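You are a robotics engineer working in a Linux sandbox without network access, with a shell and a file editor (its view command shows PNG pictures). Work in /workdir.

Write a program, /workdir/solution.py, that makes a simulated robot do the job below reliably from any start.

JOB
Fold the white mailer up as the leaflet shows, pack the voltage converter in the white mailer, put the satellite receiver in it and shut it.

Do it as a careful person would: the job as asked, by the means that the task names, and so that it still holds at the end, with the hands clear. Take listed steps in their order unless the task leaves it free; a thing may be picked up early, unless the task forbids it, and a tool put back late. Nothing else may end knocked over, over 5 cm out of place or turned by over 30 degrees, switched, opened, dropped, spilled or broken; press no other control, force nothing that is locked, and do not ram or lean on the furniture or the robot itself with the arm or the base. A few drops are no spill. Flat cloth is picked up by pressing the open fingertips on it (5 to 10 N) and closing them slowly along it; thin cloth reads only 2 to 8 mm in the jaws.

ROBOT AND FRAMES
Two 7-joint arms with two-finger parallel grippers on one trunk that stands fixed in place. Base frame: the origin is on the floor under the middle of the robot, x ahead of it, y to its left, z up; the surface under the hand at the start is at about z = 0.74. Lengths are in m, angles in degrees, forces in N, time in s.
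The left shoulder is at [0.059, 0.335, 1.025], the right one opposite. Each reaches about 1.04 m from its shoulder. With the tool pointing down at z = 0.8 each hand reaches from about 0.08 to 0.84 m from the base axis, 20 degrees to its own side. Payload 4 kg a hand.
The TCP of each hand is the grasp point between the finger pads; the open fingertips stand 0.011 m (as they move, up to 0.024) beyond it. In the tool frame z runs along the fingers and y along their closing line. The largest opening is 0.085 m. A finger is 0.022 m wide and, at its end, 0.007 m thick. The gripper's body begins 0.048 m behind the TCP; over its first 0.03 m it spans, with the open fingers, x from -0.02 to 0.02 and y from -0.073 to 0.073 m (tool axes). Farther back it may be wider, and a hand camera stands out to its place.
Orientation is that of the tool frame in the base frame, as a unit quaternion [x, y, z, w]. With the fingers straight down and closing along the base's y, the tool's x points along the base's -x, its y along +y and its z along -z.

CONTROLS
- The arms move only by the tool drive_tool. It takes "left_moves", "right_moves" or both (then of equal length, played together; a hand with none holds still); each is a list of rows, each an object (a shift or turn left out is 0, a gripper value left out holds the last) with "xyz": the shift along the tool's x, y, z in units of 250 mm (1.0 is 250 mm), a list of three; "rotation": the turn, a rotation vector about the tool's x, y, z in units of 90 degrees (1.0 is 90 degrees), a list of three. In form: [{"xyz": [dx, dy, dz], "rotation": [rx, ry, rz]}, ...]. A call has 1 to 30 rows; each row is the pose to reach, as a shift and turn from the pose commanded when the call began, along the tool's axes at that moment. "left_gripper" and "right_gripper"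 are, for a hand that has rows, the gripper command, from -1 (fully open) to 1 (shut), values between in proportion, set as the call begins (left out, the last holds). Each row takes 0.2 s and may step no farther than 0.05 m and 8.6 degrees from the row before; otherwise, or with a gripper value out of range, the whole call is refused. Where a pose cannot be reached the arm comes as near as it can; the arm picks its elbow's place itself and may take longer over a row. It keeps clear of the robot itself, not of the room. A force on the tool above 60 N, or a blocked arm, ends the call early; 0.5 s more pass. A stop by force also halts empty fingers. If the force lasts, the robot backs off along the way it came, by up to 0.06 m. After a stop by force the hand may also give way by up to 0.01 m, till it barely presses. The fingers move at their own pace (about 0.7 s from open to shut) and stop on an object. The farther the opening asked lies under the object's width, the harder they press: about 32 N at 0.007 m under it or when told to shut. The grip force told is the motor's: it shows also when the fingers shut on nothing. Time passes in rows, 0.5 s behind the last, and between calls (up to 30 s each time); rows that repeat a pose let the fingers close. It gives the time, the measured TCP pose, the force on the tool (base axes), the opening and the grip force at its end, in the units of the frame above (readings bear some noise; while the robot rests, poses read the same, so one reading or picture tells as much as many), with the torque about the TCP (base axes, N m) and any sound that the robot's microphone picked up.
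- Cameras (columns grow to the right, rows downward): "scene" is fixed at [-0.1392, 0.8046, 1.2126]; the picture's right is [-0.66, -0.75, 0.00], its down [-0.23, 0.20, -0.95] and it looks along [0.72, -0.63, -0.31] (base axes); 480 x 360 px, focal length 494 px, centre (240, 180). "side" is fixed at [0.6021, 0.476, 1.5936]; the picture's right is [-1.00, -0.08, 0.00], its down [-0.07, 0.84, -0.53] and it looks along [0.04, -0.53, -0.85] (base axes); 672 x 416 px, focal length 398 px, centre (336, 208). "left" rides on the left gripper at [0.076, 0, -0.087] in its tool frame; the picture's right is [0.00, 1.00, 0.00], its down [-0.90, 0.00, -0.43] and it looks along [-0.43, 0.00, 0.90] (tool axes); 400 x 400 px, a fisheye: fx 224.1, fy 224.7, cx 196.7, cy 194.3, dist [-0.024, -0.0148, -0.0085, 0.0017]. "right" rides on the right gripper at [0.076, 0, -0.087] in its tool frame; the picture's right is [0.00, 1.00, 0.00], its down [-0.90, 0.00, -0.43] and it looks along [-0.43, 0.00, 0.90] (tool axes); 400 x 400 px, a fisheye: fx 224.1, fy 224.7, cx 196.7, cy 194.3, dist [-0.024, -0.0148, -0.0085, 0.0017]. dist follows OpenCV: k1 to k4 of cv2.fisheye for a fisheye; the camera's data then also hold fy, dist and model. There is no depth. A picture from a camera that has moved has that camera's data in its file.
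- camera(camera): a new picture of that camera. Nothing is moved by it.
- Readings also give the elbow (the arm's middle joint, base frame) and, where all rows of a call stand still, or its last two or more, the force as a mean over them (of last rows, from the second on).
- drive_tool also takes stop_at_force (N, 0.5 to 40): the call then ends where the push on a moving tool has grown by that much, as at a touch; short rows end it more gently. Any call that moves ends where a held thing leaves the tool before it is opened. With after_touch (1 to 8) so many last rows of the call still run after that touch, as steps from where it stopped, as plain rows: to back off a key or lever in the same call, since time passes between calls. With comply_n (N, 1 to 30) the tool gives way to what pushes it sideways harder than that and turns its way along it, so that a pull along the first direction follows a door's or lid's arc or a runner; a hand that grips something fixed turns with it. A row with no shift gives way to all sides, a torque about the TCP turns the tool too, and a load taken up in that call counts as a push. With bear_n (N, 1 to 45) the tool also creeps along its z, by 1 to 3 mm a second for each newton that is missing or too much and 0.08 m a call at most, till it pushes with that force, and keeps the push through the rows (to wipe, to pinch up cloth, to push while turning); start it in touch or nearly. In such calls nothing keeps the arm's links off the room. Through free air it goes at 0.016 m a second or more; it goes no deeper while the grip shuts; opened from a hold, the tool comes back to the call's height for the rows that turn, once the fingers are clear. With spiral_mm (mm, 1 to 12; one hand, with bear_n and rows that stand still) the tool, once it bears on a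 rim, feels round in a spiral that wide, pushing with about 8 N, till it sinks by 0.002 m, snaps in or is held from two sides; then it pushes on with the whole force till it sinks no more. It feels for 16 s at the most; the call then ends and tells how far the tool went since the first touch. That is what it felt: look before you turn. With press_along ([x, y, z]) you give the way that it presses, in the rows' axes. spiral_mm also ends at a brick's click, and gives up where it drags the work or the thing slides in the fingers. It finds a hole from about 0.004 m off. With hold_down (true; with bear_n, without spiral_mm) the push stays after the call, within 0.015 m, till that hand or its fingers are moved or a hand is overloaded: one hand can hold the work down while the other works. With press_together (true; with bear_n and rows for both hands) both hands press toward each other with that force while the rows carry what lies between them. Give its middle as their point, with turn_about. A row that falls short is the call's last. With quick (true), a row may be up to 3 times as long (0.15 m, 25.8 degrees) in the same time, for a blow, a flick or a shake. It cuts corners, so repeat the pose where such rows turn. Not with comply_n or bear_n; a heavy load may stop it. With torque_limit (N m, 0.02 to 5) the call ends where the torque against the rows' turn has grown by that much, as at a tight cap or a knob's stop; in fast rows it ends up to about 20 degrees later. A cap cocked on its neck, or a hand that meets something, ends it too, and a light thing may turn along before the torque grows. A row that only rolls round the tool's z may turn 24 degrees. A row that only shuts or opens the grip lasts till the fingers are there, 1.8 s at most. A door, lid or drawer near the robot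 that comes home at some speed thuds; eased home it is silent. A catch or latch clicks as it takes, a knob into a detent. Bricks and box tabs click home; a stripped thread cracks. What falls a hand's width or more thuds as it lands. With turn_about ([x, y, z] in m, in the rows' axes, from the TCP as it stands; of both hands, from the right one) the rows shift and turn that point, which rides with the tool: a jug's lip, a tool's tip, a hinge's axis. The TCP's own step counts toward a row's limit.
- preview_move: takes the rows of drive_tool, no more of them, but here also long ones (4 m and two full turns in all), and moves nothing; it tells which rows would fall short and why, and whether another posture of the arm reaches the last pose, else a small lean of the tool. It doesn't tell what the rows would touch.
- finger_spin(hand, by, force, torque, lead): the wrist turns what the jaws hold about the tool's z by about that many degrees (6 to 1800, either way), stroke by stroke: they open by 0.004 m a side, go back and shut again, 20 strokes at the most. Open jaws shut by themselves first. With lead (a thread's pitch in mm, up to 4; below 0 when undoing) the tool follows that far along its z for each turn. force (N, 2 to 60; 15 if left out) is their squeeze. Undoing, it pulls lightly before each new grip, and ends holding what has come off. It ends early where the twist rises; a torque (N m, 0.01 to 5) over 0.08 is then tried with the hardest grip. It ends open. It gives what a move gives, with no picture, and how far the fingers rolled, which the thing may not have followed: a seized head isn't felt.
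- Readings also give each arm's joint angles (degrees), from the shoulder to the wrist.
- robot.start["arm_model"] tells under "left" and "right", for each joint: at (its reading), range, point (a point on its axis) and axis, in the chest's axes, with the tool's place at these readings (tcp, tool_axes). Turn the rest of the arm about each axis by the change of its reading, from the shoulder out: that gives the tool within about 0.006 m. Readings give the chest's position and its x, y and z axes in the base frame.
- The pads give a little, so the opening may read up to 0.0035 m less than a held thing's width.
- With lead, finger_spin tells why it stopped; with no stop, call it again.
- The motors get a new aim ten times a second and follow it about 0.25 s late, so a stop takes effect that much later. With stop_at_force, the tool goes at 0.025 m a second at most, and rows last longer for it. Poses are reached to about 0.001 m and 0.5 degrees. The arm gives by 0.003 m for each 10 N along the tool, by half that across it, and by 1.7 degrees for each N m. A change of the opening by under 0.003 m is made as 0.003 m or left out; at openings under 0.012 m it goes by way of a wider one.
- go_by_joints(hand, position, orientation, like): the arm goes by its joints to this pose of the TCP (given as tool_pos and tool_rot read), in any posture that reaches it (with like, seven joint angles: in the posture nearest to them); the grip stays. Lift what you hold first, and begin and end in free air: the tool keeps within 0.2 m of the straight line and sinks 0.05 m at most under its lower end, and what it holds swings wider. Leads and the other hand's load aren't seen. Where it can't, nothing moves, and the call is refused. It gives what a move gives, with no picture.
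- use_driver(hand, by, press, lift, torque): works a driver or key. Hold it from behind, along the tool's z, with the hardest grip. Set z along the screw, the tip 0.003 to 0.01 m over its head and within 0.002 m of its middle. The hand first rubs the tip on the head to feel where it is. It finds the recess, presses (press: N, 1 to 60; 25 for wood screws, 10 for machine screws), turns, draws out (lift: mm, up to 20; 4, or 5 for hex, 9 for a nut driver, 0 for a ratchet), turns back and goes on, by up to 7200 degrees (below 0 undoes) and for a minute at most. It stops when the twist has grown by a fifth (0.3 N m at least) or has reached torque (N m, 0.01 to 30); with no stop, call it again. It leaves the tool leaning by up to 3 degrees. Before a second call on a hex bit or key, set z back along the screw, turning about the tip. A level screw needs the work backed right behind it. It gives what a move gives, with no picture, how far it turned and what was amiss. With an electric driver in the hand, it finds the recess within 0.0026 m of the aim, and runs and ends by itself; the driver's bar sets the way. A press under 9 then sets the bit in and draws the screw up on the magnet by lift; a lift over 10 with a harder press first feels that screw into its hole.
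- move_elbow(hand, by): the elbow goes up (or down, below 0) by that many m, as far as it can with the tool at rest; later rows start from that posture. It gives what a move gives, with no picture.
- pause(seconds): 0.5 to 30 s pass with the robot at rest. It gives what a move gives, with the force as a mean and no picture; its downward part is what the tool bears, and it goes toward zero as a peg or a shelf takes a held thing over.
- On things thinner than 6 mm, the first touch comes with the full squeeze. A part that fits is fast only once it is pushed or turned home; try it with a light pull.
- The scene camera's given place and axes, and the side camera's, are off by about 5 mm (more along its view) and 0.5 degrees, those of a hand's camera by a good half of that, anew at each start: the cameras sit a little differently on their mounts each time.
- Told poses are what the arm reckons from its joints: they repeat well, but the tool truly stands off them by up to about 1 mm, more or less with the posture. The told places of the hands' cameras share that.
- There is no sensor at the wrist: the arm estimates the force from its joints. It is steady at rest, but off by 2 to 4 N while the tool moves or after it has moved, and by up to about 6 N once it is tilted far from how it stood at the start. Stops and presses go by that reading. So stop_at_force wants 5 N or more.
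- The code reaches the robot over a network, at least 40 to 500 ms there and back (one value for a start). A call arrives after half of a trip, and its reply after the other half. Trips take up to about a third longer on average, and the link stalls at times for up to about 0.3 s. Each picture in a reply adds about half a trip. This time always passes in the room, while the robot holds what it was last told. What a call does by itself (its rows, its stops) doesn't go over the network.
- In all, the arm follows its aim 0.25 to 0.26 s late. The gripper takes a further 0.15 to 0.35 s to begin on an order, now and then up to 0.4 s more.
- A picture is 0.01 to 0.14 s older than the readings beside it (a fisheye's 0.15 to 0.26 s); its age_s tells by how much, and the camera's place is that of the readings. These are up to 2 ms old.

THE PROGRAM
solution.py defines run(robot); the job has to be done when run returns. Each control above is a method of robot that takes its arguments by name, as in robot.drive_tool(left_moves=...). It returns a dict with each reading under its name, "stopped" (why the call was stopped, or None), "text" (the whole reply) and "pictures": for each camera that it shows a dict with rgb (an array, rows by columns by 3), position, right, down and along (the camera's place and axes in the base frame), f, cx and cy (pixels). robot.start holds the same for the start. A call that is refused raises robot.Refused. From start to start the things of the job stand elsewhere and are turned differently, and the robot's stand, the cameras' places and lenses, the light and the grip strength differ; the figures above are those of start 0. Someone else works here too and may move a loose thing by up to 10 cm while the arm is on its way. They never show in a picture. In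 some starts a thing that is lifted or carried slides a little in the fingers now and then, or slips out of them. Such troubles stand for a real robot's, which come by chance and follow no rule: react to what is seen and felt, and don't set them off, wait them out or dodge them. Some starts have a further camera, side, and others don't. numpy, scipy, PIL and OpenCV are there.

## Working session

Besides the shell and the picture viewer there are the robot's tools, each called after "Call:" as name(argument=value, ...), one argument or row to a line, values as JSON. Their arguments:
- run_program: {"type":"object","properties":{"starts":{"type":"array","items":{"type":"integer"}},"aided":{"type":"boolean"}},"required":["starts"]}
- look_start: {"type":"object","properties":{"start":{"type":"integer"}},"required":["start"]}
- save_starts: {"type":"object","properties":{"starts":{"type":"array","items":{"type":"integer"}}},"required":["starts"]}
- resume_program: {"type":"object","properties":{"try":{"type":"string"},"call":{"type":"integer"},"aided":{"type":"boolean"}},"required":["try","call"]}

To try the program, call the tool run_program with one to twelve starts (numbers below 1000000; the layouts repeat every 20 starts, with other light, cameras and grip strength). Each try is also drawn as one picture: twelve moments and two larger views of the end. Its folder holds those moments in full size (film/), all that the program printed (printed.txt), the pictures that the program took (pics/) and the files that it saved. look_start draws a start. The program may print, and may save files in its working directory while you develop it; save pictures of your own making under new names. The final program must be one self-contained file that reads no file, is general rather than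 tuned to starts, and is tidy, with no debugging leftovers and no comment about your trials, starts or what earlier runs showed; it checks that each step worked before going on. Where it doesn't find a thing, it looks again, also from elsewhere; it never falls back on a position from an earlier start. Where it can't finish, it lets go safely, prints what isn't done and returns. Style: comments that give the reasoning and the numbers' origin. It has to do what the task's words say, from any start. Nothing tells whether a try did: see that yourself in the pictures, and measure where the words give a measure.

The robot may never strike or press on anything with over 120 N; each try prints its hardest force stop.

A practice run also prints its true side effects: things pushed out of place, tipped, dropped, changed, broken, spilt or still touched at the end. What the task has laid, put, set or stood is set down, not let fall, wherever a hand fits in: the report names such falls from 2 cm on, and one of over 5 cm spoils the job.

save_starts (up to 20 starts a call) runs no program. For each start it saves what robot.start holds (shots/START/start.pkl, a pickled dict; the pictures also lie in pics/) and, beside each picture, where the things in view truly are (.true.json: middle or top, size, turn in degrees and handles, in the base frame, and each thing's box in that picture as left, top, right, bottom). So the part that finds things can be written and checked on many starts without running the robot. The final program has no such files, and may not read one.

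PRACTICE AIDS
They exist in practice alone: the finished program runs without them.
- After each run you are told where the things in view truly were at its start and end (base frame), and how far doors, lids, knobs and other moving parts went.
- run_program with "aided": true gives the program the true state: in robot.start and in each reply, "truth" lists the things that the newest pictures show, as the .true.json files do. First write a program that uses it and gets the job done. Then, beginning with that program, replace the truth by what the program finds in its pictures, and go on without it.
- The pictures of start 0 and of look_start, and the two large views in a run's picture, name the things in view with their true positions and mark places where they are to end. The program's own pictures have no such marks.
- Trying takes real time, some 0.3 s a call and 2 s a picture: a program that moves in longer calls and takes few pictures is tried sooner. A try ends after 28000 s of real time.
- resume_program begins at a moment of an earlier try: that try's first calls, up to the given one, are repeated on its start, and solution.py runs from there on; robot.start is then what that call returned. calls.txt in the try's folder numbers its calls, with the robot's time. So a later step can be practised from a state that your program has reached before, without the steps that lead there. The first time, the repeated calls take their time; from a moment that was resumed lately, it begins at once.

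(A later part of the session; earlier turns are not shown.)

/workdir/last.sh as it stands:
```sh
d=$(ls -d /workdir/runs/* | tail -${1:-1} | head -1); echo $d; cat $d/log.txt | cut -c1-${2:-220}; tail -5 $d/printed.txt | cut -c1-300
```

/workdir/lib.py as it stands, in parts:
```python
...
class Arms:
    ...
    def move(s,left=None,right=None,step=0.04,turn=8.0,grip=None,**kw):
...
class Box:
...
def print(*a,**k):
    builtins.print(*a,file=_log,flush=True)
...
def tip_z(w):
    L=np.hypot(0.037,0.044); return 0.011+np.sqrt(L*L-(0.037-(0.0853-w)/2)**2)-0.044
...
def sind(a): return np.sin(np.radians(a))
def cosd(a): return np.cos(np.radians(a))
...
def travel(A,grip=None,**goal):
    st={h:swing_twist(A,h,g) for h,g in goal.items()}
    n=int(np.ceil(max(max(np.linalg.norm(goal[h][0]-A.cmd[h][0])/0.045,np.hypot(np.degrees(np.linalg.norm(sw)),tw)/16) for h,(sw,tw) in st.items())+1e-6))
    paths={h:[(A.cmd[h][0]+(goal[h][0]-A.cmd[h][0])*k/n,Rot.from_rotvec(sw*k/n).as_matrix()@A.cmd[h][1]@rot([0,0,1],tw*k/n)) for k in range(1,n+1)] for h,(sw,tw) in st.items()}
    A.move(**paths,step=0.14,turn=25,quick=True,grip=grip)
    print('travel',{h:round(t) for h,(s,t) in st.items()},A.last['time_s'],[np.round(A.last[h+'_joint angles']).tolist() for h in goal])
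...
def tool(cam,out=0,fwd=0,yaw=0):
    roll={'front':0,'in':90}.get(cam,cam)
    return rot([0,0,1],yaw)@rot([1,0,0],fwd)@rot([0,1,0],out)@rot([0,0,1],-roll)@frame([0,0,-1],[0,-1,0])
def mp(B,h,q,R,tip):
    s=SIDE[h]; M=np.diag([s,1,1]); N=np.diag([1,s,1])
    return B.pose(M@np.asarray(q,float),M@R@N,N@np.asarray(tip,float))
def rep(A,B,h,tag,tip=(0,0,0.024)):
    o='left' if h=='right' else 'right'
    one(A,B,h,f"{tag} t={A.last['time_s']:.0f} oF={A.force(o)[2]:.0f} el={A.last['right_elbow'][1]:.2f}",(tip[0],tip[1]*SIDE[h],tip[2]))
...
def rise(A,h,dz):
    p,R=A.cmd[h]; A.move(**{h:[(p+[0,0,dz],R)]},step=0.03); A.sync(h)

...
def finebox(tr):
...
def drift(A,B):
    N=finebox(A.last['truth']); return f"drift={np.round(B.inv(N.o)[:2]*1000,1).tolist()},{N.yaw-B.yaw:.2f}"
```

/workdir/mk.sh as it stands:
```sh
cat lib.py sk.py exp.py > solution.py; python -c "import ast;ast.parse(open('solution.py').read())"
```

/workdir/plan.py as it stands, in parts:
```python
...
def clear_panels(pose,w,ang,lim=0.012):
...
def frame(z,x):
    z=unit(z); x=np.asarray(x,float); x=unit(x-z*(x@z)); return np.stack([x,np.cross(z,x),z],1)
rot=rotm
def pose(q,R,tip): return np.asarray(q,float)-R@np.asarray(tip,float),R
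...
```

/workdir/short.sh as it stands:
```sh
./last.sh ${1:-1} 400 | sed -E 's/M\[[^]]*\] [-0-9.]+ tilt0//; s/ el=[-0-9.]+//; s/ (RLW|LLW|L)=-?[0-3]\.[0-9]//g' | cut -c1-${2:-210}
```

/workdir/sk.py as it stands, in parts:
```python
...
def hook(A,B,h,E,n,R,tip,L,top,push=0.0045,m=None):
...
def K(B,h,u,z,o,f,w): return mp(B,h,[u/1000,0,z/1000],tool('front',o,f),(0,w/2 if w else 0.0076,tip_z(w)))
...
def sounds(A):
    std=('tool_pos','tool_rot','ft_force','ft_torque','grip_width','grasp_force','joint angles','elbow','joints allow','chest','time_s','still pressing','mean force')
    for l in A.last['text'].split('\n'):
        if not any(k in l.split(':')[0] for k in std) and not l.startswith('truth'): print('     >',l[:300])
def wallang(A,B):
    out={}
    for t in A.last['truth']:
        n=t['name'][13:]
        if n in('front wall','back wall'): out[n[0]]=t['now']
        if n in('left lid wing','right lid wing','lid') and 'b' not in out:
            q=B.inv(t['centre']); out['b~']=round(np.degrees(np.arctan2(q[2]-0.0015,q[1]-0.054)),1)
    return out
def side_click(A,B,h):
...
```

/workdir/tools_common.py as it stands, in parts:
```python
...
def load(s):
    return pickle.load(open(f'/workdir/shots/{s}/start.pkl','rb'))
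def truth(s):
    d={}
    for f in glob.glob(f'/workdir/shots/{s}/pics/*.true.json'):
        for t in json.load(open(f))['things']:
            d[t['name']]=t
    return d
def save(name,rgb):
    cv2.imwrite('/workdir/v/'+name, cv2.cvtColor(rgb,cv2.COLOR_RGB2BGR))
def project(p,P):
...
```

```bash
cd /workdir && for d in runs/03[3-9]* runs/04* runs/05[0-2]*; do if grep -q "rise" $d/log.txt; then echo $d; grep -E "push lag|rise|\] 70|\] 150|back t" $d/log.txt | sed -E 's/M\[[^]]*\] [-0-9.]+ tilt0//; s/ el=[-0-9.]+//; s/ (RLW|LLW|L|[LR][FB]E)=-?[0-9.]+//g' | cut -c1-170; fi; done
```

```text
runs/033_start4
[8] push lag=5.1 d=-5.5 t=150 oF=39 tip=[218.6, 0.1, -0.0] F=[7.2, -0.8, 6.8]  FW=92.6 BW=92.6
[9] rise lag=1.3 t=158 oF=39 tip=[195.9, 0.5, 64.3] F=[-1.2, -2.5, -1.1]  RIW=-1.4 FW=92.6 BW=92.6 ROW=0.7
[11] push lag=5.3 d=-5.5 t=163 oF=38 tip=[218.5, 0.1, -0.1] F=[7.5, -0.6, 6.3]  RIW=-1.4 FW=92.6 BW=92.6 ROW=0.7
[12] rise lag=1.4 t=169 oF=38 tip=[195.9, 0.2, 64.2] F=[-0.8, -1.3, 0.1]  RIW=-1.1 FW=92.6 BW=92.6 ROW=0.7
[14] 70 t=175 oF=38 tip=[136.8, -0.7, 104.0] F=[0.5, -2.3, -0.2]  FW=92.6 BW=92.6
runs/034_start4
[2] push lag=5.8 d=-5.5 t=151 oF=39 tip=[219.3, 0.5, -0.2] F=[9.5, 1.2, 4.1]  FW=92.6 BW=92.6
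[3] rise lag=-0.0 t=158 oF=39 tip=[195.3, -0.1, 63.8] F=[0.9, -2.5, 0.0]  FW=92.6 BW=92.6 ROW=0.8
[5] push lag=5.3 d=-5.5 t=162 oF=39 tip=[219.2, 0.7, -0.1] F=[9.6, 0.9, 4.2]  ROW=0.8 FW=92.6 BW=92.6
[6] rise lag=1.0 t=169 oF=38 tip=[196.2, -0.2, 63.7] F=[1.0, -2.6, 0.5]  RIW=14.2 RWT=19.4 ROW=15.9 FW=92.6 BW=92.6
[8] push lag=4.7 d=-5.5 t=175 oF=39 tip=[218.4, 1.1, 0.0] F=[5.8, -0.5, 1.9]  RWT=5.0 FW=92.6 BW=92.6
[9] rise lag=1.4 t=181 oF=38 tip=[195.8, 0.4, 64.1] F=[1.5, -0.7, 0.2]  RIW=10.1 RWT=17.0 ROW=20.7 FW=92.6 BW=92.6
runs/035_start4
[9] push lag=5.4 d=-6.5 t=162 oF=40 tip=[217.9, 0.7, 0.0] F=[9.2, 0.1, 7.3]  BW=92.5 FW=92.6
[10] rise lag=2.6 t=168 oF=40 tip=[200.4, 0.0, 45.4] F=[3.3, -1.4, 2.2]  RIW=16.8 RWT=27.5 BW=92.5 FW=92.6 ROW=0.6
[13] 70 t=175 oF=39 tip=[133.1, 0.7, 103.3] F=[2.3, -1.4, 0.9]  RIW=15.2 RWT=29.6 BW=92.4 FW=92.6 ROW=50.4
runs/041_start4
[3] push lag=5.3 d=-7.0 t=137 oF=45 tip=[-217.3, 0.8, -0.1] F=[-10.9, -0.9, 4.2]  FW=57.9 BW=52.6
[4] rise lag=1.2 t=143 oF=45 tip=[-198.3, 0.8, 46.0] F=[-2.4, -1.4, 0.4]  LIW=31.6 FW=57.9 BW=52.6 LWT=14.8 LOW=0.7
[7] push lag=5.6 d=1.0 t=148 oF=45 tip=[-223.9, 0.6, 0.2] F=[-10.5, 1.8, 4.0]  LIW=9.8 FW=57.9 BW=52.6
[8] rise lag=0.4 t=154 oF=45 tip=[-204.1, 0.6, 45.5] F=[-1.4, 0.0, 0.3]  LIW=29.3 FW=57.9 LWT=12.4 BW=52.6 LOW=7.4
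[10] push lag=5.1 d=-5.5 t=158 oF=45 tip=[-223.4, 0.8, 0.2] F=[-12.0, 2.5, 3.3]  LIW=12.9 LWT=0.8 FW=57.9 BW=52.6
[11] rise lag=-0.4 t=164 oF=45 tip=[-202.8, 0.6, 45.7] F=[-1.7, 0.4, 0.0]  LIW=28.4 LWT=12.0 FW=57.9 BW=52.6 LOW=10.3
runs/042_start4
[3] push lag=5.3 d=-7.0 t=137 oF=45 tip=[-217.3, 0.8, -0.1] F=[-10.9, -0.9, 4.2]  FW=57.9 BW=52.6
[4] rise16 lag=4.6 t=140 oF=44 tip=[-214.8, 0.8, 16.0] F=[-8.4, 0.2, 1.3]  LIW=7.7 LWT=7.2 FW=57.9 BW=52.6
[5] rise lag=1.2 t=143 oF=45 tip=[-198.3, 0.5, 45.9] F=[-3.8, 0.2, 2.0]  LIW=31.9 FW=57.9 BW=52.6 LWT=14.8
[7] 70 t=149 oF=45 tip=[-132.5, 0.5, 103.0] F=[0.2, -0.2, -0.7]  LIW=31.1 LWT=9.7 FW=57.9 BW=52.6 LOW=54.5
[8] 150 t=152 oF=44 tip=[-52.4, 0.5, 86.2] F=[2.2, 0.8, 4.6]  LIW=36.0 LWT=13.0 LOW=100.4 FW=57.9 BW=52.6
[9] back t=156 oF=45 tip=[-149.0, 0.3, 87.2] F=[2.1, -0.7, 3.0]  LIW=18.1 LWT=2.0 FW=57.9 BW=52.6 LOW=56.2
runs/048_start4
[9] push lag=3.5 d=-4.6 t=145 oF=2 tip=[217.8, -0.4, -0.0] F=[8.6, -1.3, 9.0]  BW=52.7 FW=57.9
[10] rise16 lag=0.8 t=149 oF=3 tip=[211.6, -0.3, 14.6] F=[2.0, -0.8, 0.5]  RIW=2.7 RWT=3.0 FW=57.9 BW=52.7 ROW=3.7
[14] push lag=2.9 d=-15.0 t=155 oF=2 tip=[206.3, -1.1, -0.0] F=[4.9, -0.8, 6.7]  RIW=0.7 RWT=0.6 FW=57.9 BW=52.8
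[15] rise16 lag=0.2 t=159 oF=3 tip=[211.0, -1.3, 15.2] F=[-2.2, -1.6, -0.2]  RIW=0.7 FW=57.9 BW=52.8 RWT=0.6
[19] push lag=2.6 d=-18.0 t=165 oF=4 tip=[202.8, -1.7, -0.0] F=[6.5, -1.1, 5.6]  RIW=0.6 FW=57.9 BW=52.8
[20] rise16 lag=0.1 t=169 oF=3 tip=[210.9, -1.3, 15.3] F=[-1.0, -0.7, 0.0]  RIW=0.6 FW=57.9 BW=52.8
runs/049_start4
[9] push lag=4.3 d=-3.9 t=146 oF=7 tip=[218.4, -0.4, -0.0] F=[8.9, -0.7, 7.2]  FW=57.9 BW=52.7
[10] rise16 lag=1.7 t=149 oF=5 tip=[214.0, -0.7, 14.0] F=[3.1, -0.6, 0.2]  RIW=2.8 RWT=3.0 FW=57.9 BW=52.7 ROW=3.5
[11] rise lag=0.4 t=153 oF=5 tip=[199.6, -1.5, 46.0] F=[-1.1, -1.2, 0.0]  FW=57.9 BW=52.8
[13] 70 t=159 oF=5 tip=[133.5, -1.7, 103.0] F=[1.1, -0.7, 0.4]  FW=57.9 BW=52.8
[14] 150 t=162 oF=5 tip=[54.0, -1.1, 85.7] F=[-0.6, -2.0, 2.4]  FW=57.9 BW=52.8
[15] back t=165 oF=5 tip=[150.8, -1.8, 88.3] F=[-2.0, -3.1, 0.2]  FW=57.9 BW=52.8
runs/050_start4
[7] push lag=4.6 d=-5.5 t=145 oF=47 tip=[218.1, 0.2, 0.2] F=[9.1, -0.7, 4.1]  FW=57.9 BW=52.7
[8] rise16 lag=5.0 t=148 oF=47 tip=[216.0, -0.1, 15.4] F=[6.8, -0.6, 1.8]  RIW=7.3 RWT=7.0 FW=57.9 BW=52.7
[9] rise lag=2.2 t=152 oF=47 tip=[200.1, -0.4, 45.8] F=[2.0, -2.3, 0.6]  RIW=23.9 FW=57.9 BW=52.7 RWT=20.6 ROW=1.1
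[11] 70 t=158 oF=46 tip=[132.7, 0.1, 102.7] F=[1.6, -2.5, 0.6]  RIW=21.9 RWT=17.1 FW=57.9 BW=52.7 ROW=55.2
[12] 150 t=162 oF=46 tip=[53.0, 1.1, 85.7] F=[0.3, -1.2, 5.4]  RIW=25.4 RWT=21.3 ROW=100.8 FW=57.9 BW=52.7
[13] back t=165 oF=47 tip=[150.2, -0.2, 87.7] F=[-1.0, -2.5, 1.1]  RIW=12.3 RWT=9.0 FW=57.9 BW=52.7 ROW=54.8
```

View /workdir/runs/054_start4/film.png

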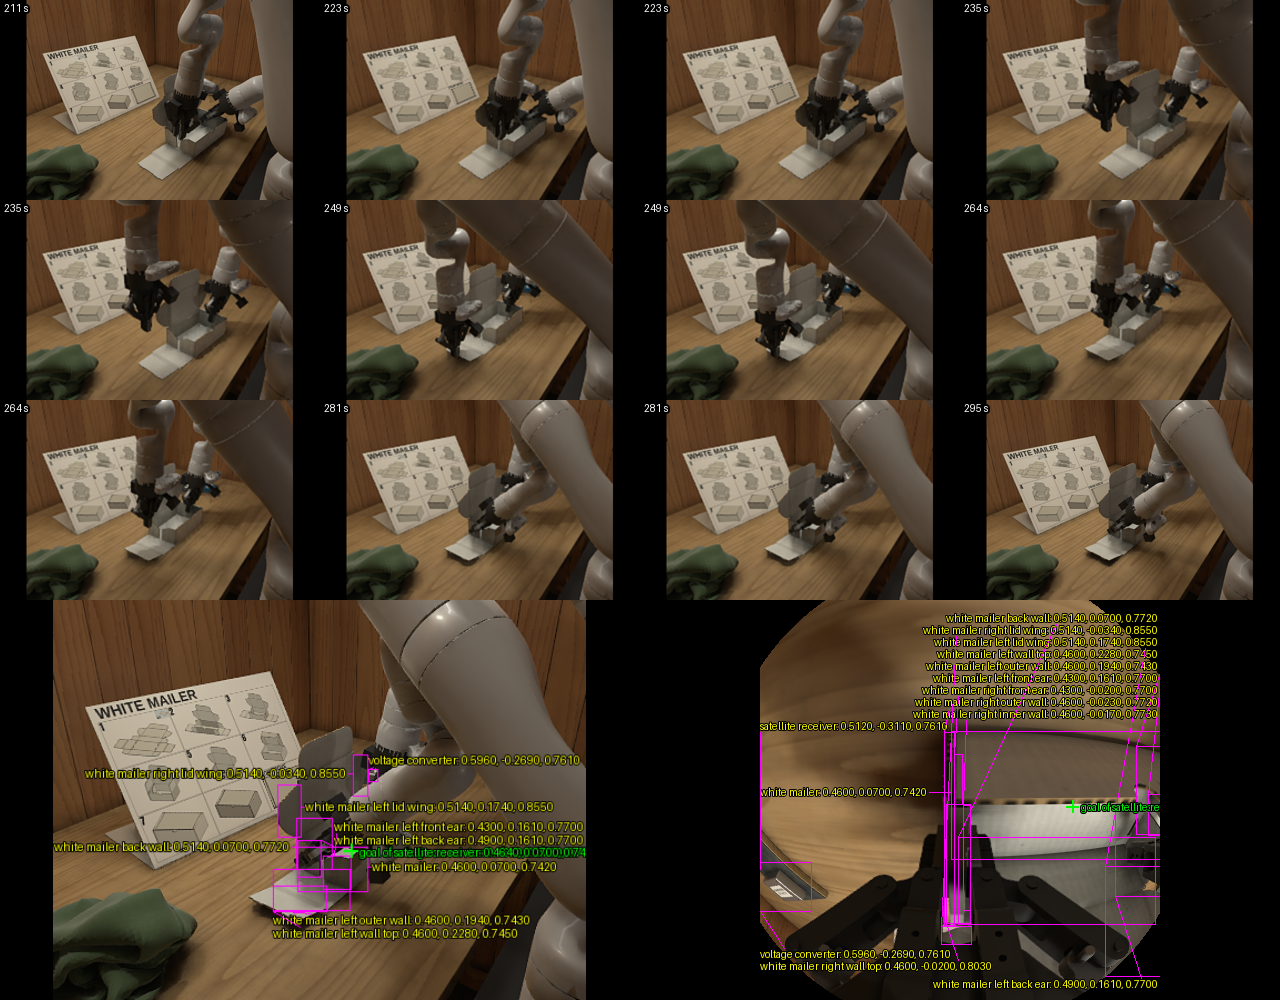

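```bash
cd /workdir && tail -36 runs/054*/calls.txt | head -20 | tr '\n' ';'; cat > exp.py <<'E'
def run(robot):
    A=Arms(robot); B=finebox(A.last['truth']) if 0 else Box(0.4610,0.0705,-90.06)
    h='left'; tip=(0,0.0076,0.024)
    go=lambda P,**k:A.move(**{h:[K(B,h,*q) for q in P]},**k)
    arc=lambda a:(93.4+np.interp(a,[6,20],[121,115])*cosd(a),119*sind(a)-9,1,min(8,a/7),0)
    rep(A,B,h,'start',tip)
    go([(228,3,1,0,0)]); rep(A,B,h,'228',tip)
    for a in list(range(6,31,3))+[35,40]:
        go([arc(a)]); rep(A,B,h,f'{a} {drift(A,B)}',tip)
E
./mk.sh
```

```text
106 226.3 s drive_tool;107 227.7 s drive_tool;108 228.8 s drive_tool;109 230.9 s drive_tool;110 233.2 s drive_tool;111 235.2 s drive_tool;112 237.3 s drive_tool;113 238.1 s drive_tool;114 239.4 s drive_tool;115 243.1 s drive_tool;116 244.1 s drive_tool;117 245.1 s drive_tool;118 248.6 s drive_tool;119 251.6 s drive_tool;120 253.1 s drive_tool;121 257.7 s drive_tool;122 261.1 s drive_tool;123 264.3 s drive_tool;124 269.3 s drive_tool;125 271.4 s drive_tool;
```

Call:
resume_program(
  try="054_start4",
  call=120,
  aided=true,
)

```text
start 4: the program ran to its end; ended at 263 s after 12 calls; force stops 0; side effects: pm box right side is still touched; pm box right inner is still touched; picture: runs/055_start4/film.png
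truly, at the start (base frame, m): white mailer middle [0.368, 0.089, 0.741], turned -97.0 degrees; voltage converter middle [0.596, -0.269, 0.761], turned 116.0 degrees; white mailer inside top [0.372, 0.088, 0.743], turned -97.0 degrees; satellite receiver middle [0.512, -0.311, 0.761], turned 116.0 degrees; small work board middle [0.554, -0.29, 0.746], turned 116.0 degrees; white mailer back wall middle [0.452, 0.078, 0.741], turned to -0.0 degrees (shut 90.0, open 0.0); white mailer lid middle [0.534, 0.068, 0.741], turned to -0.0 degrees (shut 90.0, open 0.0); white mailer left back ear middle [0.464, 0.192, 0.741], turned to 0.0 degrees (shut 90.0, open 0.0); white mailer right back ear middle [0.437, -0.034, 0.741], turned to 0.0 degrees (shut 90.0, open 0.0); white mailer left lid wing middle [0.547, 0.172, 0.741], turned to 0.0 degrees (shut 90.0, open 0.0); white mailer right lid wing middle [0.522, -0.035, 0.741], turned to 0.0 degrees (shut 90.0, open 0.0); white mailer left outer wall middle [0.383, 0.212, 0.741], turned to -0.0 degrees (shut 90.0, open 0.0); white mailer right outer wall middle [0.353, -0.034, 0.741], turned to -0.0 degrees (shut 90.0, open 0.0); white mailer tuck flap middle [0.613, 0.059, 0.741], turned to -0.0 degrees (shut 90.0, open 0.0); white mailer front wall middle [0.285, 0.099, 0.741], turned to 0.0 degrees (shut 90.0, open 0.0); white mailer left wall top middle [0.387, 0.246, 0.741], turned to 0.0 degrees (shut 90.0, open 0.0)
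truly, at the end (base frame, m): white mailer middle [0.461, 0.07, 0.742], turned -90.0 degrees; voltage converter middle [0.596, -0.269, 0.761], turned 116.0 degrees; white mailer inside top [0.465, 0.07, 0.743], turned -90.0 degrees; satellite receiver middle [0.512, -0.311, 0.761], turned 116.0 degrees; white mailer right wall top middle [0.461, -0.02, 0.803], turned to 87.2 degrees (shut 90.0, open 0.0); white mailer right inner wall middle [0.461, -0.017, 0.773], turned to 93.3 degrees (shut 90.0, open 0.0); white mailer right outer wall middle [0.461, -0.024, 0.772], turned to 89.7 degrees (shut 90.0, open 0.0); white mailer right front ear middle [0.43, -0.02, 0.771], turned to 89.5 degrees (shut 90.0, open 0.0); white mailer right back ear middle [0.491, -0.02, 0.771], turned to 89.5 degrees (shut 90.0, open 0.0); white mailer left inner wall middle [0.462, 0.26, 0.751], turned to 3.1 degrees (shut 90.0, open 0.0); white mailer right lid wing middle [0.517, -0.035, 0.855], turned to -1.4 degrees (shut 90.0, open 0.0); white mailer left wall top middle [0.462, 0.228, 0.742], turned to 11.9 degrees (shut 90.0, open 0.0); white mailer front wall middle [0.406, 0.07, 0.772], turned to 88.1 degrees (shut 90.0, open 0.0); white mailer left lid wing middle [0.517, 0.174, 0.855], turned to -0.6 degrees (shut 90.0, open 0.0); white mailer back wall middle [0.515, 0.07, 0.772], turned to 89.7 degrees (shut 90.0, open 0.0); white mailer left outer wall middle [0.462, 0.194, 0.742], turned to 0.0 degrees (shut 90.0, open 0.0)
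truly, parts that move: white mailer back wall turns from 90 (shut) to 0 (open) degrees: -0 at the start, -0 to 89.7 on the way, 89.7 at the end; white mailer lid turns from 90 (shut) to 0 (open) degrees: -0 at the start, -1 to -0 on the way, -1 at the end; white mailer left back ear turns from 90 (shut) to 0 (open) degrees: 0 at the start, 0 to 85.6 on the way, 84.7 at the end; white mailer right back ear turns from 90 (shut) to 0 (open) degrees: 0 at the start, 0 to 89.8 on the way, 89.5 at the end; white mailer left lid wing turns from 90 (shut) to 0 (open) degrees: 0 at the start, -0.6 to 0 on the way, -0.6 at the end; white mailer right lid wing turns from 90 (shut) to 0 (open) degrees: 0 at the start, -1.4 to 0 on the way, -1.4 at the end; white mailer left outer wall turns from 90 (shut) to 0 (open) degrees: -0 at the start, -0 to 8.3 on the way, 0 at the end; white mailer right outer wall turns from 90 (shut) to 0 (open) degrees: -0 at the start, -0 to 90.3 on the way, 89.7 at the end
```

```bash
cd /workdir && ./short.sh 1 250 | sed -E 's/ (R[A-Z]+|[LR][FB]E|FW|BW)=-?[0-9.]+//g'
```

```text
/workdir/runs/055_start4
[0] start t=253 oF=6 tip=[-221.7, -0.1, 14.1] F=[0.9, -0.2, 1.1]  LIW=2.2 LWT=6.8
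[1] 228 t=254 oF=4 tip=[-227.6, 0.2, 3.2] F=[0.1, -0.9, 1.6]  LIW=2.2 LWT=6.8
[2] 6 drift=[4.1, -0.0],0.00 t=255 oF=4 tip=[-219.1, 1.0, 3.6] F=[-8.6, -0.8, 2.7]  LIW=2.4 LWT=6.9
[3] 9 drift=[4.4, 0.0],0.06 t=256 oF=6 tip=[-216.9, 0.7, 10.2] F=[-6.6, 0.7, 2.1]  LIW=5.3 LWT=9.9
[4] 12 drift=[4.4, 0.0],0.06 t=256 oF=5 tip=[-214.7, 0.7, 16.4] F=[-7.7, 0.6, 2.9]  LIW=8.0 LWT=13.4
[5] 15 drift=[4.7, 0.0],0.06 t=257 oF=6 tip=[-211.7, 0.3, 23.1] F=[-8.0, -0.8, 2.4]  LIW=11.3 LWT=16.8
[6] 18 drift=[4.7, 0.0],0.06 t=258 oF=8 tip=[-208.5, 0.6, 28.8] F=[-7.5, -0.8, 3.4]  LIW=14.0 LWT=19.9
[7] 21 drift=[4.8, -0.0],0.00 t=259 oF=8 tip=[-204.4, 0.8, 34.5] F=[-5.8, 0.8, 2.3]  LIW=16.2 LWT=24.0
[8] 24 drift=[4.6, 0.0],0.06 t=260 oF=8 tip=[-200.9, 1.1, 40.1] F=[-4.2, -0.6, 2.0]  LIW=16.8 LWT=27.6 LOW=0.8
[9] 27 drift=[4.5, 0.0],0.06 t=261 oF=8 tip=[-197.7, 0.9, 45.2] F=[-3.9, 0.5, 1.3]  LIW=16.9 LWT=29.7 LOW=2.7
[10] 30 drift=[4.3, 0.0],0.06 t=261 oF=7 tip=[-194.6, 0.8, 51.3] F=[-2.7, 0.4, 1.1]  LIW=16.9 LWT=31.1 LOW=5.3
[11] 35 drift=[3.3, 0.0],0.06 t=262 oF=4 tip=[-188.1, 0.7, 59.6] F=[-1.4, -0.2, 2.4]  LIW=17.3 LWT=35.3 LOW=8.3
[12] 40 drift=[0.8, 0.0],-0.13 t=263 oF=3 tip=[-181.3, 0.9, 67.8] F=[0.7, 0.3, 2.7]  LIW=3.1 LWT=11.9
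```

```bash
cd /workdir && cut -c1-260 runs/055*/log.txt | sed -E 's/ R(WT|IW|FE|BE|LW)=-?[0-9.]+//g; s/ el=[-0-9.]+//'; python -c "import mujoco" ; python -c "import numba"; nproc; free -g | head -2
```

```text
[0] start t=253 oF=6 tip=[-221.7, -0.1, 14.1] F=[0.9, -0.2, 1.1] M[0.461, 0.07, 0.742] -90.0 tilt0 ROW=89.7 LIW=2.2 LWT=6.8 FW=88.1 BW=89.7 L=-1.0 LBE=84.7
[1] 228 t=254 oF=4 tip=[-227.6, 0.2, 3.2] F=[0.1, -0.9, 1.6] M[0.46, 0.071, 0.742] -90.0 tilt0 ROW=89.6 LIW=2.2 LWT=6.8 FW=88.1 BW=89.7 L=-1.0 LBE=84.7
[2] 6 drift=[4.1, -0.0],0.00 t=255 oF=4 tip=[-219.1, 1.0, 3.6] F=[-8.6, -0.8, 2.7] M[0.461, 0.066, 0.742] -90.0 tilt0 ROW=90.2 LIW=2.4 LWT=6.9 FW=88.1 BW=89.7 L=-1.0 LBE=84.7
[3] 9 drift=[4.4, 0.0],0.06 t=256 oF=6 tip=[-216.9, 0.7, 10.2] F=[-6.6, 0.7, 2.1] M[0.461, 0.066, 0.742] -90.0 tilt0 ROW=90.3 LIW=5.3 LWT=9.9 FW=88.1 BW=89.7 L=-1.0 LBE=84.7
[4] 12 drift=[4.4, 0.0],0.06 t=256 oF=5 tip=[-214.7, 0.7, 16.4] F=[-7.7, 0.6, 2.9] M[0.461, 0.066, 0.742] -90.0 tilt0 ROW=90.3 LIW=8.0 LWT=13.4 FW=88.1 BW=89.7 L=-1.0 LBE=84.7
[5] 15 drift=[4.7, 0.0],0.06 t=257 oF=6 tip=[-211.7, 0.3, 23.1] F=[-8.0, -0.8, 2.4] M[0.461, 0.066, 0.742] -90.0 tilt0 ROW=90.3 LIW=11.3 LWT=16.8 FW=88.1 BW=89.7 L=-1.0 LBE=84.7
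[6] 18 drift=[4.7, 0.0],0.06 t=258 oF=8 tip=[-208.5, 0.6, 28.8] F=[-7.5, -0.8, 3.4] M[0.461, 0.066, 0.741] -90.0 tilt0 ROW=90.3 LIW=14.0 LWT=19.9 FW=88.1 BW=89.7 L=-1.0 LBE=84.7
[7] 21 drift=[4.8, -0.0],0.00 t=259 oF=8 tip=[-204.4, 0.8, 34.5] F=[-5.8, 0.8, 2.3] M[0.461, 0.066, 0.741] -90.0 tilt0 ROW=90.3 LIW=16.2 LWT=24.0 FW=88.1 BW=89.7 L=-1.0 LBE=84.7
[8] 24 drift=[4.6, 0.0],0.06 t=260 oF=8 tip=[-200.9, 1.1, 40.1] F=[-4.2, -0.6, 2.0] M[0.461, 0.066, 0.741] -90.0 tilt0 ROW=90.3 LIW=16.8 LWT=27.6 FW=88.1 BW=89.7 LOW=0.8 L=-1.0 LBE=84.7
[9] 27 drift=[4.5, 0.0],0.06 t=261 oF=8 tip=[-197.7, 0.9, 45.2] F=[-3.9, 0.5, 1.3] M[0.461, 0.066, 0.741] -90.0 tilt0 ROW=90.3 LIW=16.9 LWT=29.7 FW=88.1 BW=89.7 LOW=2.7 L=-1.0 LFE=84.8
[10] 30 drift=[4.3, 0.0],0.06 t=261 oF=7 tip=[-194.6, 0.8, 51.3] F=[-2.7, 0.4, 1.1] M[0.461, 0.066, 0.742] -90.0 tilt0 ROW=90.3 LIW=16.9 LWT=31.1 FW=88.1 BW=89.7 LOW=5.3 LLW=-0.6 L=-1.0
[11] 35 drift=[3.3, 0.0],0.06 t=262 oF=4 tip=[-188.1, 0.7, 59.6] F=[-1.4, -0.2, 2.4] M[0.461, 0.067, 0.742] -90.0 tilt0 ROW=90.1 LIW=17.3 LWT=35.3 FW=88.1 LOW=8.3 BW=89.7 LLW=-0.6 LFE=84.8
[12] 40 drift=[0.8, 0.0],-0.13 t=263 oF=3 tip=[-181.3, 0.9, 67.8] F=[0.7, 0.3, 2.7] M[0.461, 0.07, 0.742] -90.0 tilt0 ROW=89.8 LIW=3.1 LWT=11.9 FW=88.1 LLW=-0.6 BW=89.7 LFE=84.8
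2
               total        used        free      shared  buff/cache   available
Mem:               3           0           3           0           0           3Traceback (most recent call last):
  File "<string>", line 1, in <module>
    import numba
ModuleNotFoundError: No module named 'numba'
```

```bash
cd /workdir && python -c "import mujoco; print(mujoco.__version__)"; cat >> sk.py <<'E'
def KO(B,h,u,z,o,f,w): return mp(B,h,[u/1000,0,z/1000],tool('front',o,f),(0,-w/2,tip_z(w)))
def side_up(A,B,h,back=True,verbose=False):
    w=0.06; R=tool('front',4); tip=(0,-w/2,tip_z(w))
    travel(A,**{h:mp(B,h,[0.226,0,0.04],R,tip)},grip={h:w})
    hook(A,B,h,[0.219,0,0.0005],[1,0,0],R,tip,0.085,35,0.0055)
    go=lambda P,**k:A.move(**{h:[KO(B,h,*q,w) for q in P]},**k)
    def arc(a):
        r=np.interp(a,[5,20,35,70],[120,113,110,108]); o=np.interp(a,[5,30,70],[8,12,15])
        return 93.4+r*cosd(a)-9*sind(o),1.5+r*sind(a)-9*cosd(o),o,min(8,a/7)
    go([(226,3,8,0)],step=0.012); rep(A,B,h,'ready',tip)
    for P in ([5,8,11,14],[17,20,23,26],[30,35,40],[45,50,55],[60,65,70]):
        go([arc(a) for a in P],step=0.012); rep(A,B,h,f'{P[-1]} {drift(A,B)}',tip)
    P=[(110,102,17,8),(95,104,20,8),(78,102,23,8),(62,95,25,8),(53,85,25,8)]
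    go(P,step=0.008); rep(A,B,h,'150',tip)
    go(P[::-1]+[(140,92,15,8),(165,88,10,8),(165,135,10,8)],step=0.012); rep(A,B,h,'back',tip)
def side_in(A,B,h):
    go=lambda P,**k:A.move(**{h:[K(B,h,*q) for q in P]},**k)
    w=0.05; tip=(0,w/2,tip_z(w))
    go([(170,135,5,8,w),(170,85,5,8,w)],grip={h:w},step=0.02)
    go([(150,88,5,8,w),(125,100,5,8,w),(105,105,10,8,w),(85,105,17,8,w),(66,99,25,8,w),(55,86,30,8,w),(52,74,30,8,w)],step=0.008); rep(A,B,h,'170',tip)
    go([(51,62,24,8,w),(49,48,14,8,w),(48,34,0,8,w)],step=0.006); rep(A,B,h,'220',tip)
    for u,z,w in ((62,26,0.035),(75,18,0.021),(84.5,14,0.0108),(85.2,14,0.0097)):
        go([(u,z,0,8,w)]*3,grip={h:w if w>0.01 else 0}); rep(A,B,h,f'w={A.last[h+"_grip_width"]}',(0,w/2,tip_z(w))); sounds(A)
E
cat > exp.py <<'E'
def run(robot):
    A=Arms(robot); B=Box(0.4610,0.0705,-90.06)
    h='right'; tip=(0,0,0.024)
    rise(A,h,-0.008); rep(A,B,h,f'press {drift(A,B)}',tip)
    B=finebox(A.last['truth'])
    side_up(A,B,'left'); print(drift(A,B))
    side_in(A,B,'left'); print(drift(A,B),wallang(A,B))
    side_click(A,B,'left'); print(drift(A,B))
E
./mk.sh
```

```text
3.10.0
```

Call:
resume_program(
  try="054_start4",
  call=113,
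  aided=true,
)

```text
start 4: the program ran to its end; ended at 299 s after 33 calls; force stops 0; side effects: pm box right side is still touched; pm box right inner is still touched; picture: runs/056_start4/film.png
truly, at the start (base frame, m): white mailer middle [0.368, 0.089, 0.741], turned -97.0 degrees; voltage converter middle [0.596, -0.269, 0.761], turned 116.0 degrees; white mailer inside top [0.372, 0.088, 0.743], turned -97.0 degrees; satellite receiver middle [0.512, -0.311, 0.761], turned 116.0 degrees; small work board middle [0.554, -0.29, 0.746], turned 116.0 degrees; white mailer back wall middle [0.452, 0.078, 0.741], turned to -0.0 degrees (shut 90.0, open 0.0); white mailer lid middle [0.534, 0.068, 0.741], turned to -0.0 degrees (shut 90.0, open 0.0); white mailer left back ear middle [0.464, 0.192, 0.741], turned to 0.0 degrees (shut 90.0, open 0.0); white mailer right back ear middle [0.437, -0.034, 0.741], turned to 0.0 degrees (shut 90.0, open 0.0); white mailer left lid wing middle [0.547, 0.172, 0.741], turned to 0.0 degrees (shut 90.0, open 0.0); white mailer right lid wing middle [0.522, -0.035, 0.741], turned to 0.0 degrees (shut 90.0, open 0.0); white mailer left outer wall middle [0.383, 0.212, 0.741], turned to -0.0 degrees (shut 90.0, open 0.0); white mailer right outer wall middle [0.353, -0.034, 0.741], turned to -0.0 degrees (shut 90.0, open 0.0); white mailer tuck flap middle [0.613, 0.059, 0.741], turned to -0.0 degrees (shut 90.0, open 0.0); white mailer front wall middle [0.285, 0.099, 0.741], turned to 0.0 degrees (shut 90.0, open 0.0); white mailer left wall top middle [0.387, 0.246, 0.741], turned to 0.0 degrees (shut 90.0, open 0.0)
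truly, at the end (base frame, m): white mailer middle [0.465, 0.072, 0.742], turned -91.0 degrees; voltage converter middle [0.596, -0.269, 0.761], turned 116.0 degrees; white mailer inside top [0.469, 0.072, 0.743], turned -91.0 degrees; satellite receiver middle [0.512, -0.311, 0.761], turned 116.0 degrees; white mailer right wall top middle [0.464, -0.019, 0.803], turned to 87.3 degrees (shut 90.0, open 0.0); white mailer right inner wall middle [0.464, -0.015, 0.773], turned to 93.2 degrees (shut 90.0, open 0.0); white mailer right outer wall middle [0.464, -0.022, 0.772], turned to 89.6 degrees (shut 90.0, open 0.0); white mailer left back ear middle [0.497, 0.161, 0.771], turned to 89.5 degrees (shut 90.0, open 0.0); white mailer left inner wall middle [0.466, 0.158, 0.772], turned to 86.4 degrees (shut 90.0, open 0.0); white mailer left outer wall middle [0.466, 0.165, 0.772], turned to 89.5 degrees (shut 90.0, open 0.0); white mailer left wall top middle [0.466, 0.162, 0.803], turned to 92.9 degrees (shut 90.0, open 0.0); white mailer right front ear middle [0.433, -0.018, 0.771], turned to 89.5 degrees (shut 90.0, open 0.0); white mailer right back ear middle [0.494, -0.019, 0.771], turned to 89.5 degrees (shut 90.0, open 0.0); white mailer left front ear middle [0.436, 0.162, 0.771], turned to 89.5 degrees (shut 90.0, open 0.0); white mailer left lid wing middle [0.522, 0.175, 0.856], turned to -0.6 degrees (shut 90.0, open 0.0); white mailer right lid wing middle [0.519, -0.034, 0.855], turned to -1.4 degrees (shut 90.0, open 0.0)
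truly, parts that move: white mailer back wall turns from 90 (shut) to 0 (open) degrees: -0 at the start, -0 to 89.7 on the way, 89.7 at the end; white mailer lid turns from 90 (shut) to 0 (open) degrees: -0 at the start, -1 to -0 on the way, -1 at the end; white mailer left back ear turns from 90 (shut) to 0 (open) degrees: 0 at the start, 0 to 89.9 on the way, 89.5 at the end; white mailer right back ear turns from 90 (shut) to 0 (open) degrees: 0 at the start, 0 to 89.5 on the way, 89.5 at the end; white mailer left lid wing turns from 90 (shut) to 0 (open) degrees: 0 at the start, -0.6 to 0 on the way, -0.6 at the end; white mailer right lid wing turns from 90 (shut) to 0 (open) degrees: 0 at the start, -1.4 to 0 on the way, -1.4 at the end; white mailer left outer wall turns from 90 (shut) to 0 (open) degrees: -0 at the start, -0 to 90.4 on the way, 89.5 at the end; white mailer right outer wall turns from 90 (shut) to 0 (open) degrees: -0 at the start, -0 to 90 on the way, 89.6 at the end
```

```bash
cd /workdir && ./short.sh 1 350 | sed -E "s/ (R[A-Z]+)=-?[0-9.]+//g; s/'b~': np.float64\([0-9.]*\),?//"
```

```text
/workdir/runs/056_start4
[1] press drift=[-0.4, -0.0],0.06 t=239 oF=2 tip=[89.9, -0.1, 30.0] F=[3.6, -4.9, 21.5]  FW=88.1 BW=89.7 LFE=84.8 LBE=84.7
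travel {'left': -7} 240.2 [[-30.0, 49.0, -56.0, 112.0, 52.0, 48.0, 126.0]]
[3] push lag=5.0 d=-5.5 t=244 oF=22 tip=[-218.5, 0.1, 1.2] F=[-5.9, -2.3, 1.8]  LIW=0.6 LWT=0.6 LBE=84.7 LFE=84.8 FW=88.1 BW=89.7
[4] rise16 lag=4.6 t=247 oF=20 tip=[-216.0, -0.1, 17.0] F=[-6.1, -3.0, 0.6]  LIW=8.1 LWT=8.1 LBE=84.7 LFE=84.8 FW=88.1 BW=89.7
[5] rise lag=2.8 t=250 oF=19 tip=[-201.1, 0.1, 48.4] F=[-4.1, -0.9, 2.3]  LIW=15.0 LWT=24.2 LOW=4.3 LFE=84.8 LBE=84.7 FW=88.1
[7] ready t=253 oF=20 tip=[-226.6, 0.7, 4.1] F=[0.0, 1.0, 1.9]  LIW=1.0 LWT=8.2 FW=88.1 BW=89.7 LBE=84.7 LFE=84.8
[8] 14 drift=[0.5, -0.0],-0.06 t=254 oF=20 tip=[-210.2, -0.0, 22.3] F=[-10.6, -2.7, 3.9]  LIW=9.6 LWT=18.2 LFE=84.8 LBE=84.7 FW=88.1 BW=89.7
[9] 26 drift=[0.4, -0.0],-0.08 t=256 oF=20 tip=[-193.7, 0.4, 42.5] F=[-0.2, 0.5, 0.3]  LIW=13.3 LWT=28.6 LOW=8.4 LFE=84.8 LBE=84.7 FW=88.1
[10] 40 drift=[0.1, -0.0],-0.04 t=257 oF=19 tip=[-176.0, 0.2, 64.1] F=[-1.1, -0.6, 1.0]  LIW=12.7 LWT=31.3 LOW=20.7 LFE=84.8 LBE=84.7 FW=88.1
[11] 55 drift=[0.1, -0.0],-0.04 t=258 oF=18 tip=[-152.8, -0.7, 82.9] F=[-1.0, 0.7, 1.8]  LIW=10.5 LWT=29.2 LOW=38.1 LFE=84.8 LBE=84.7 FW=88.1
[12] 70 drift=[0.1, -0.0],-0.04 t=260 oF=19 tip=[-128.2, 0.2, 94.6] F=[-0.9, -1.7, 2.4]  LIW=8.0 LWT=25.1 LOW=56.7 LFE=85.7 LBE=86.8 FW=88.1
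[13] 150 t=263 oF=20 tip=[-52.7, -0.4, 85.5] F=[-0.3, 0.7, 3.5]  LIW=11.8 LWT=52.8 LOW=90.4 FW=88.1 LFE=90.0
[14] back t=268 oF=19 tip=[-164.8, -0.2, 135.1] F=[0.1, 1.8, -0.9]  LIW=1.4 FW=88.1 BW=89.7 LWT=23.9 LOW=45.8
drift=[-0.1, 0.8],-0.23
[16] 170 t=274 oF=16 tip=[-52.2, 0.2, 74.3] F=[0.9, -0.2, 3.1]  LWT=67.9 LIW=11.2 LOW=89.9 LFE=89.5 LBE=89.5 FW=88.1
[17] 220 t=276 oF=16 tip=[-48.0, 0.5, 34.7] F=[0.8, 2.8, 4.5]  LIW=26.9 LWT=99.5 LOW=90.4 LFE=89.9 LBE=89.9 FW=88.1
[18] w=0.0355 t=278 oF=16 tip=[-61.4, -0.1, 26.1] F=[2.4, 0.3, 2.7]  LIW=46.6 LWT=99.2 LOW=90.3 LFE=89.8 LBE=89.8 FW=88.1
[19] w=0.024 t=279 oF=16 tip=[-73.0, 0.4, 20.2] F=[4.3, 1.0, 5.6]  LIW=62.7 LOW=89.1 LWT=98.0 LFE=89.4 LBE=89.4 FW=88.1
[20] w=0.0208 t=280 oF=14 tip=[-79.8, 0.6, 20.4] F=[6.4, -1.9, 13.1]  LIW=77.6 LOW=88.9 LWT=87.4 LFE=89.4 LBE=89.4 FW=88.1
[21] w=0.0208 t=281 oF=13 tip=[-80.4, 0.6, 20.5] F=[6.2, -2.0, 13.4]  LIW=78.6 LOW=88.9 LWT=86.7 LFE=89.4 LBE=89.4 FW=88.1
drift=[-0.8, 0.7],-0.31 { 'f': 88.1}
[22] lean w=0.0173 { 'b': 89.7} t=285 oF=13 tip=[-89.0, 35.9, 26.9] F=[2.2, -4.8, 9.8]  LIW=98.5 LOW=90.3 LWT=72.7 LBE=89.8 LFE=89.8 BW=89.7
[23] w=0.0096 t=287 oF=12 tip=[-91.1, 35.1, 25.8] F=[-1.5, -4.8, 7.4]  LIW=105.8 LOW=90.1 LWT=74.4 LBE=89.6 LFE=89.6 BW=89.7
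[24] z16 w=0.0096 { 'b': 89.7} t=288 oF=11 tip=[-91.0, 35.1, 25.7] F=[-1.9, -9.4, 22.5]  LIW=105.3 LOW=90.1 LWT=74.9 LBE=89.6 LFE=89.6 BW=89.7
[25] z12 w=0.0096 { 'b': 89.7} t=289 oF=13 tip=[-91.0, 35.1, 25.0] F=[-2.3, -10.8, 28.3]  LIW=100.6 LOW=90.2 LWT=79.8 LBE=89.7 LFE=89.8 BW=89.7
     > heard: click, click
[26] z9 w=0.01 { 'b': 89.7} t=290 oF=13 tip=[-91.1, 35.7, 23.3] F=[-3.2, -12.2, 31.5]  LIW=100.3 LOW=90.3 LBE=89.8 LWT=80.1 LFE=89.8 BW=89.7
[27] z6 w=0.01 { 'b': 89.7} t=291 oF=13 tip=[-91.0, 35.8, 22.8] F=[-4.6, -12.5, 36.0]  LIW=99.5 LOW=90.3 LBE=89.8 LWT=80.9 LFE=89.8 BW=89.7
[28] z4 w=0.01 { 'b': 89.7} t=291 oF=10 tip=[-90.9, 36.0, 22.7] F=[-4.7, -13.0, 38.6]  LIW=98.1 LOW=90.3 LBE=89.8 LWT=82.3 LFE=89.8 BW=89.7
[29] z2 w=0.01 { 'b': 89.7} t=292 oF=10 tip=[-90.8, 35.9, 21.9] F=[-5.0, -13.7, 42.9]  LIW=94.1 LOW=90.3 LBE=89.8 LWT=86.3 LFE=89.8 BW=89.7
[30] z0 w=0.01 { 'b': 89.7} t=293 oF=10 tip=[-90.8, 36.0, 21.5] F=[-5.3, -14.7, 47.5]  LIW=90.1 LOW=90.3 LBE=89.8 LWT=90.4 LFE=89.8 BW=89.7
[31] wait t=296 oF=10 tip=[-90.9, 36.1, 21.1] F=[-5.0, -14.2, 46.7]  LIW=86.4 LOW=90.3 LBE=89.8 LWT=94.1 LFE=89.8 BW=89.7
[32] z22 t=297 oF=14 tip=[-90.9, 35.3, 21.2] F=[-0.5, -4.6, 2.4]  LIW=86.3 LOW=89.9 LBE=89.5 LWT=94.2 LFE=89.5 BW=89.7
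[33] open t=299 oF=11 tip=[-90.6, 37.2, 26.1] F=[0.9, -0.2, 0.8]  LIW=86.4 LBE=89.5 LOW=89.5 LWT=92.9 LFE=89.5 BW=89.7
drift=[-0.8, 4.3],-0.90
```

```bash
cd /workdir && cat > t10.py <<'E'
from plan import *
def tool(cam,out=0,fwd=0,yaw=0):
    roll={'front':0,'in':90}.get(cam,cam)
    return rot([0,0,1],yaw)@rot([1,0,0],fwd)@rot([0,1,0],out)@rot([0,0,1],-roll)@frame([0,0,-1],[0,-1,0])
BOX=dict(F=89,B=90,rF=90,rB=90,lF=90,lB=90,rO=90,rT=90,rI=90,lO=90,lT=90,lI=90)
if __name__=='__main__':
  for w in (0.052,0.058):
    for u in (0.02,0.03,0.035,0.04):
        for o in (0,-6,-10,-14):
            R=tool('front',o,10)
            p=pose([u,0.002,0.011+0.026*np.sin(np.radians(-o))],R,(0,0,tip_z(0.052)))
            print(w,u,o,clear_panels(p,w,BOX,0.01))
E
python t10.py
```

```text
0.052 0.02 0 floor:pad+=6.2 rT:coup-=6.2 rI:coup-=6.1
0.052 0.02 -6 floor:pad+=5.6
0.052 0.02 -10 floor:pad+=5.1
0.052 0.02 -14 floor:pad+=4.5
0.052 0.03 0 floor:pad+=6.2 rO:coup-=2.9 rT:coup-=-3.5 rI:coup-=-3.6 rF:fol-=1.2 rB:coup-=9.7
0.052 0.03 -6 floor:pad+=5.8 rO:fol-=9.6 rT:fol-=2.9 rI:fol-=2.9 rF:fol-=9.4
0.052 0.03 -10 floor:pad+=5.3 rT:coup-=8.2 rI:coup-=8.2
0.052 0.03 -14 floor:pad+=4.7
0.052 0.035 0 floor:pad+=6.2 rO:coup-=-2.0 rT:coup-=-7.7 rI:coup-=-7.8 rF:fol-=-1.1 rB:fol-=8.6
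0.052 0.035 -6 floor:pad+=5.7 rO:fol-=4.6 rT:coup-=-1.8 rI:coup-=-1.7 rF:fol-=6.6
0.052 0.035 -10 floor:pad+=5.2 rO:coup-=9.7 rT:coup-=4.4 rI:coup-=4.3
0.052 0.035 -14 floor:pad+=4.6
0.052 0.04 0 floor:pad+=6.2 rO:coup-=-6.6 rT:fol-=-6.8 rI:fol-=-7.2 rF:fol-=-1.9 rB:fol-=7.0
0.052 0.04 -6 floor:pad+=5.6 rO:fol-=-0.2 rT:fol-=-2.9 rI:fol-=-3.0 rF:fol-=4.9
0.052 0.04 -10 floor:pad+=5.1 rO:coup-=5.5 rT:fol-=2.8 rI:fol-=2.8 rF:fol-=10.0
0.052 0.04 -14 floor:pad+=4.5 rT:coup-=8.4 rI:coup-=8.5
0.058 0.02 0 floor:pad+=7.4 rT:coup-=3.7 rI:coup-=3.7 rF:fol-=8.2
0.058 0.02 -6 floor:pad+=6.4
0.058 0.02 -10 floor:pad+=5.8
0.058 0.02 -14 floor:pad+=5.1
0.058 0.03 0 floor:pad+=7.4 rO:coup-=0.5 rT:coup-=-6.1 rI:coup-=-6.0 rF:fol-=0.5
0.058 0.03 -6 floor:pad+=6.5 rO:coup-=7.0 rT:coup-=0.6 rI:coup-=0.6 rF:fol-=8.6
0.058 0.03 -10 floor:pad+=5.9 rT:coup-=7.2 rI:coup-=7.2
0.058 0.03 -14 floor:pad+=5.1
0.058 0.035 0 floor:pad+=7.4 rO:coup-=-4.4 rT:fol-=-7.4 rI:fol-=-7.4 rF:fol-=-1.1 rB:fol-=8.8
0.058 0.035 -6 floor:pad+=6.4 rO:coup-=2.1 rT:fol-=-0.9 rI:fol-=-1.0 rF:fol-=6.7
0.058 0.035 -10 floor:pad+=5.8 rO:coup-=8.4 rT:coup-=5.3 rI:coup-=5.3
0.058 0.035 -14 floor:pad+=5.0
0.058 0.04 0 floor:pad+=7.4 rO:fol-=-7.0 rT:fol-=-7.0 rI:pad-=8.6 rI:fol-=-7.1 rF:fol-=-1.7 rB:back-=5.9
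0.058 0.04 -6 floor:pad+=6.4 rO:fol-=-0.2 rT:fol-=-2.8 rI:pad-=8.9 rI:fol-=-2.9 rF:fol-=5.0 rB:back-=8.3
0.058 0.04 -10 floor:pad+=5.8 rO:coup-=5.6 rT:fol-=3.0 rI:pad-=9.4 rI:fol-=2.9 rF:back-=9.6 rB:back-=9.6
0.058 0.04 -14 floor:pad+=5.1 rT:fol-=9.0 rI:pad-=10.0 rI:back-=7.9
```

```bash
cd /workdir && ls v | head -50; python - <<'E'
from tools_common import *
st=load(0); p=st['pictures']['side']; t=truth(0); m=t['white mailer']
import glob
best=None
def rect(p,m,S=2500):
    y=np.radians(m['yaw']); U,V=np.meshgrid(np.arange(-0.24,0.24,1/S),np.arange(0.29,-0.13,-1/S))
    P=np.stack([m['centre'][0]+U*np.cos(y)-V*np.sin(y),m['centre'][1]+U*np.sin(y)+V*np.cos(y),0*U+0.743],-1)
    uv=project(p,P).astype(np.float32)
    return cv2.remap(p['rgb'],uv[...,0],uv[...,1],cv2.INTER_CUBIC)
im=rect(load(4)['pictures']['left'],truth(4)['white mailer'])
save('rect4.png',im)
E
```

```text
a.png
all0.png
all1.png
all2.png
all3.png
b.png
rect11.png
rect13.png
rect14.png
rect16.png
rect4.png
rect6.png
top0.png
top1.png
```

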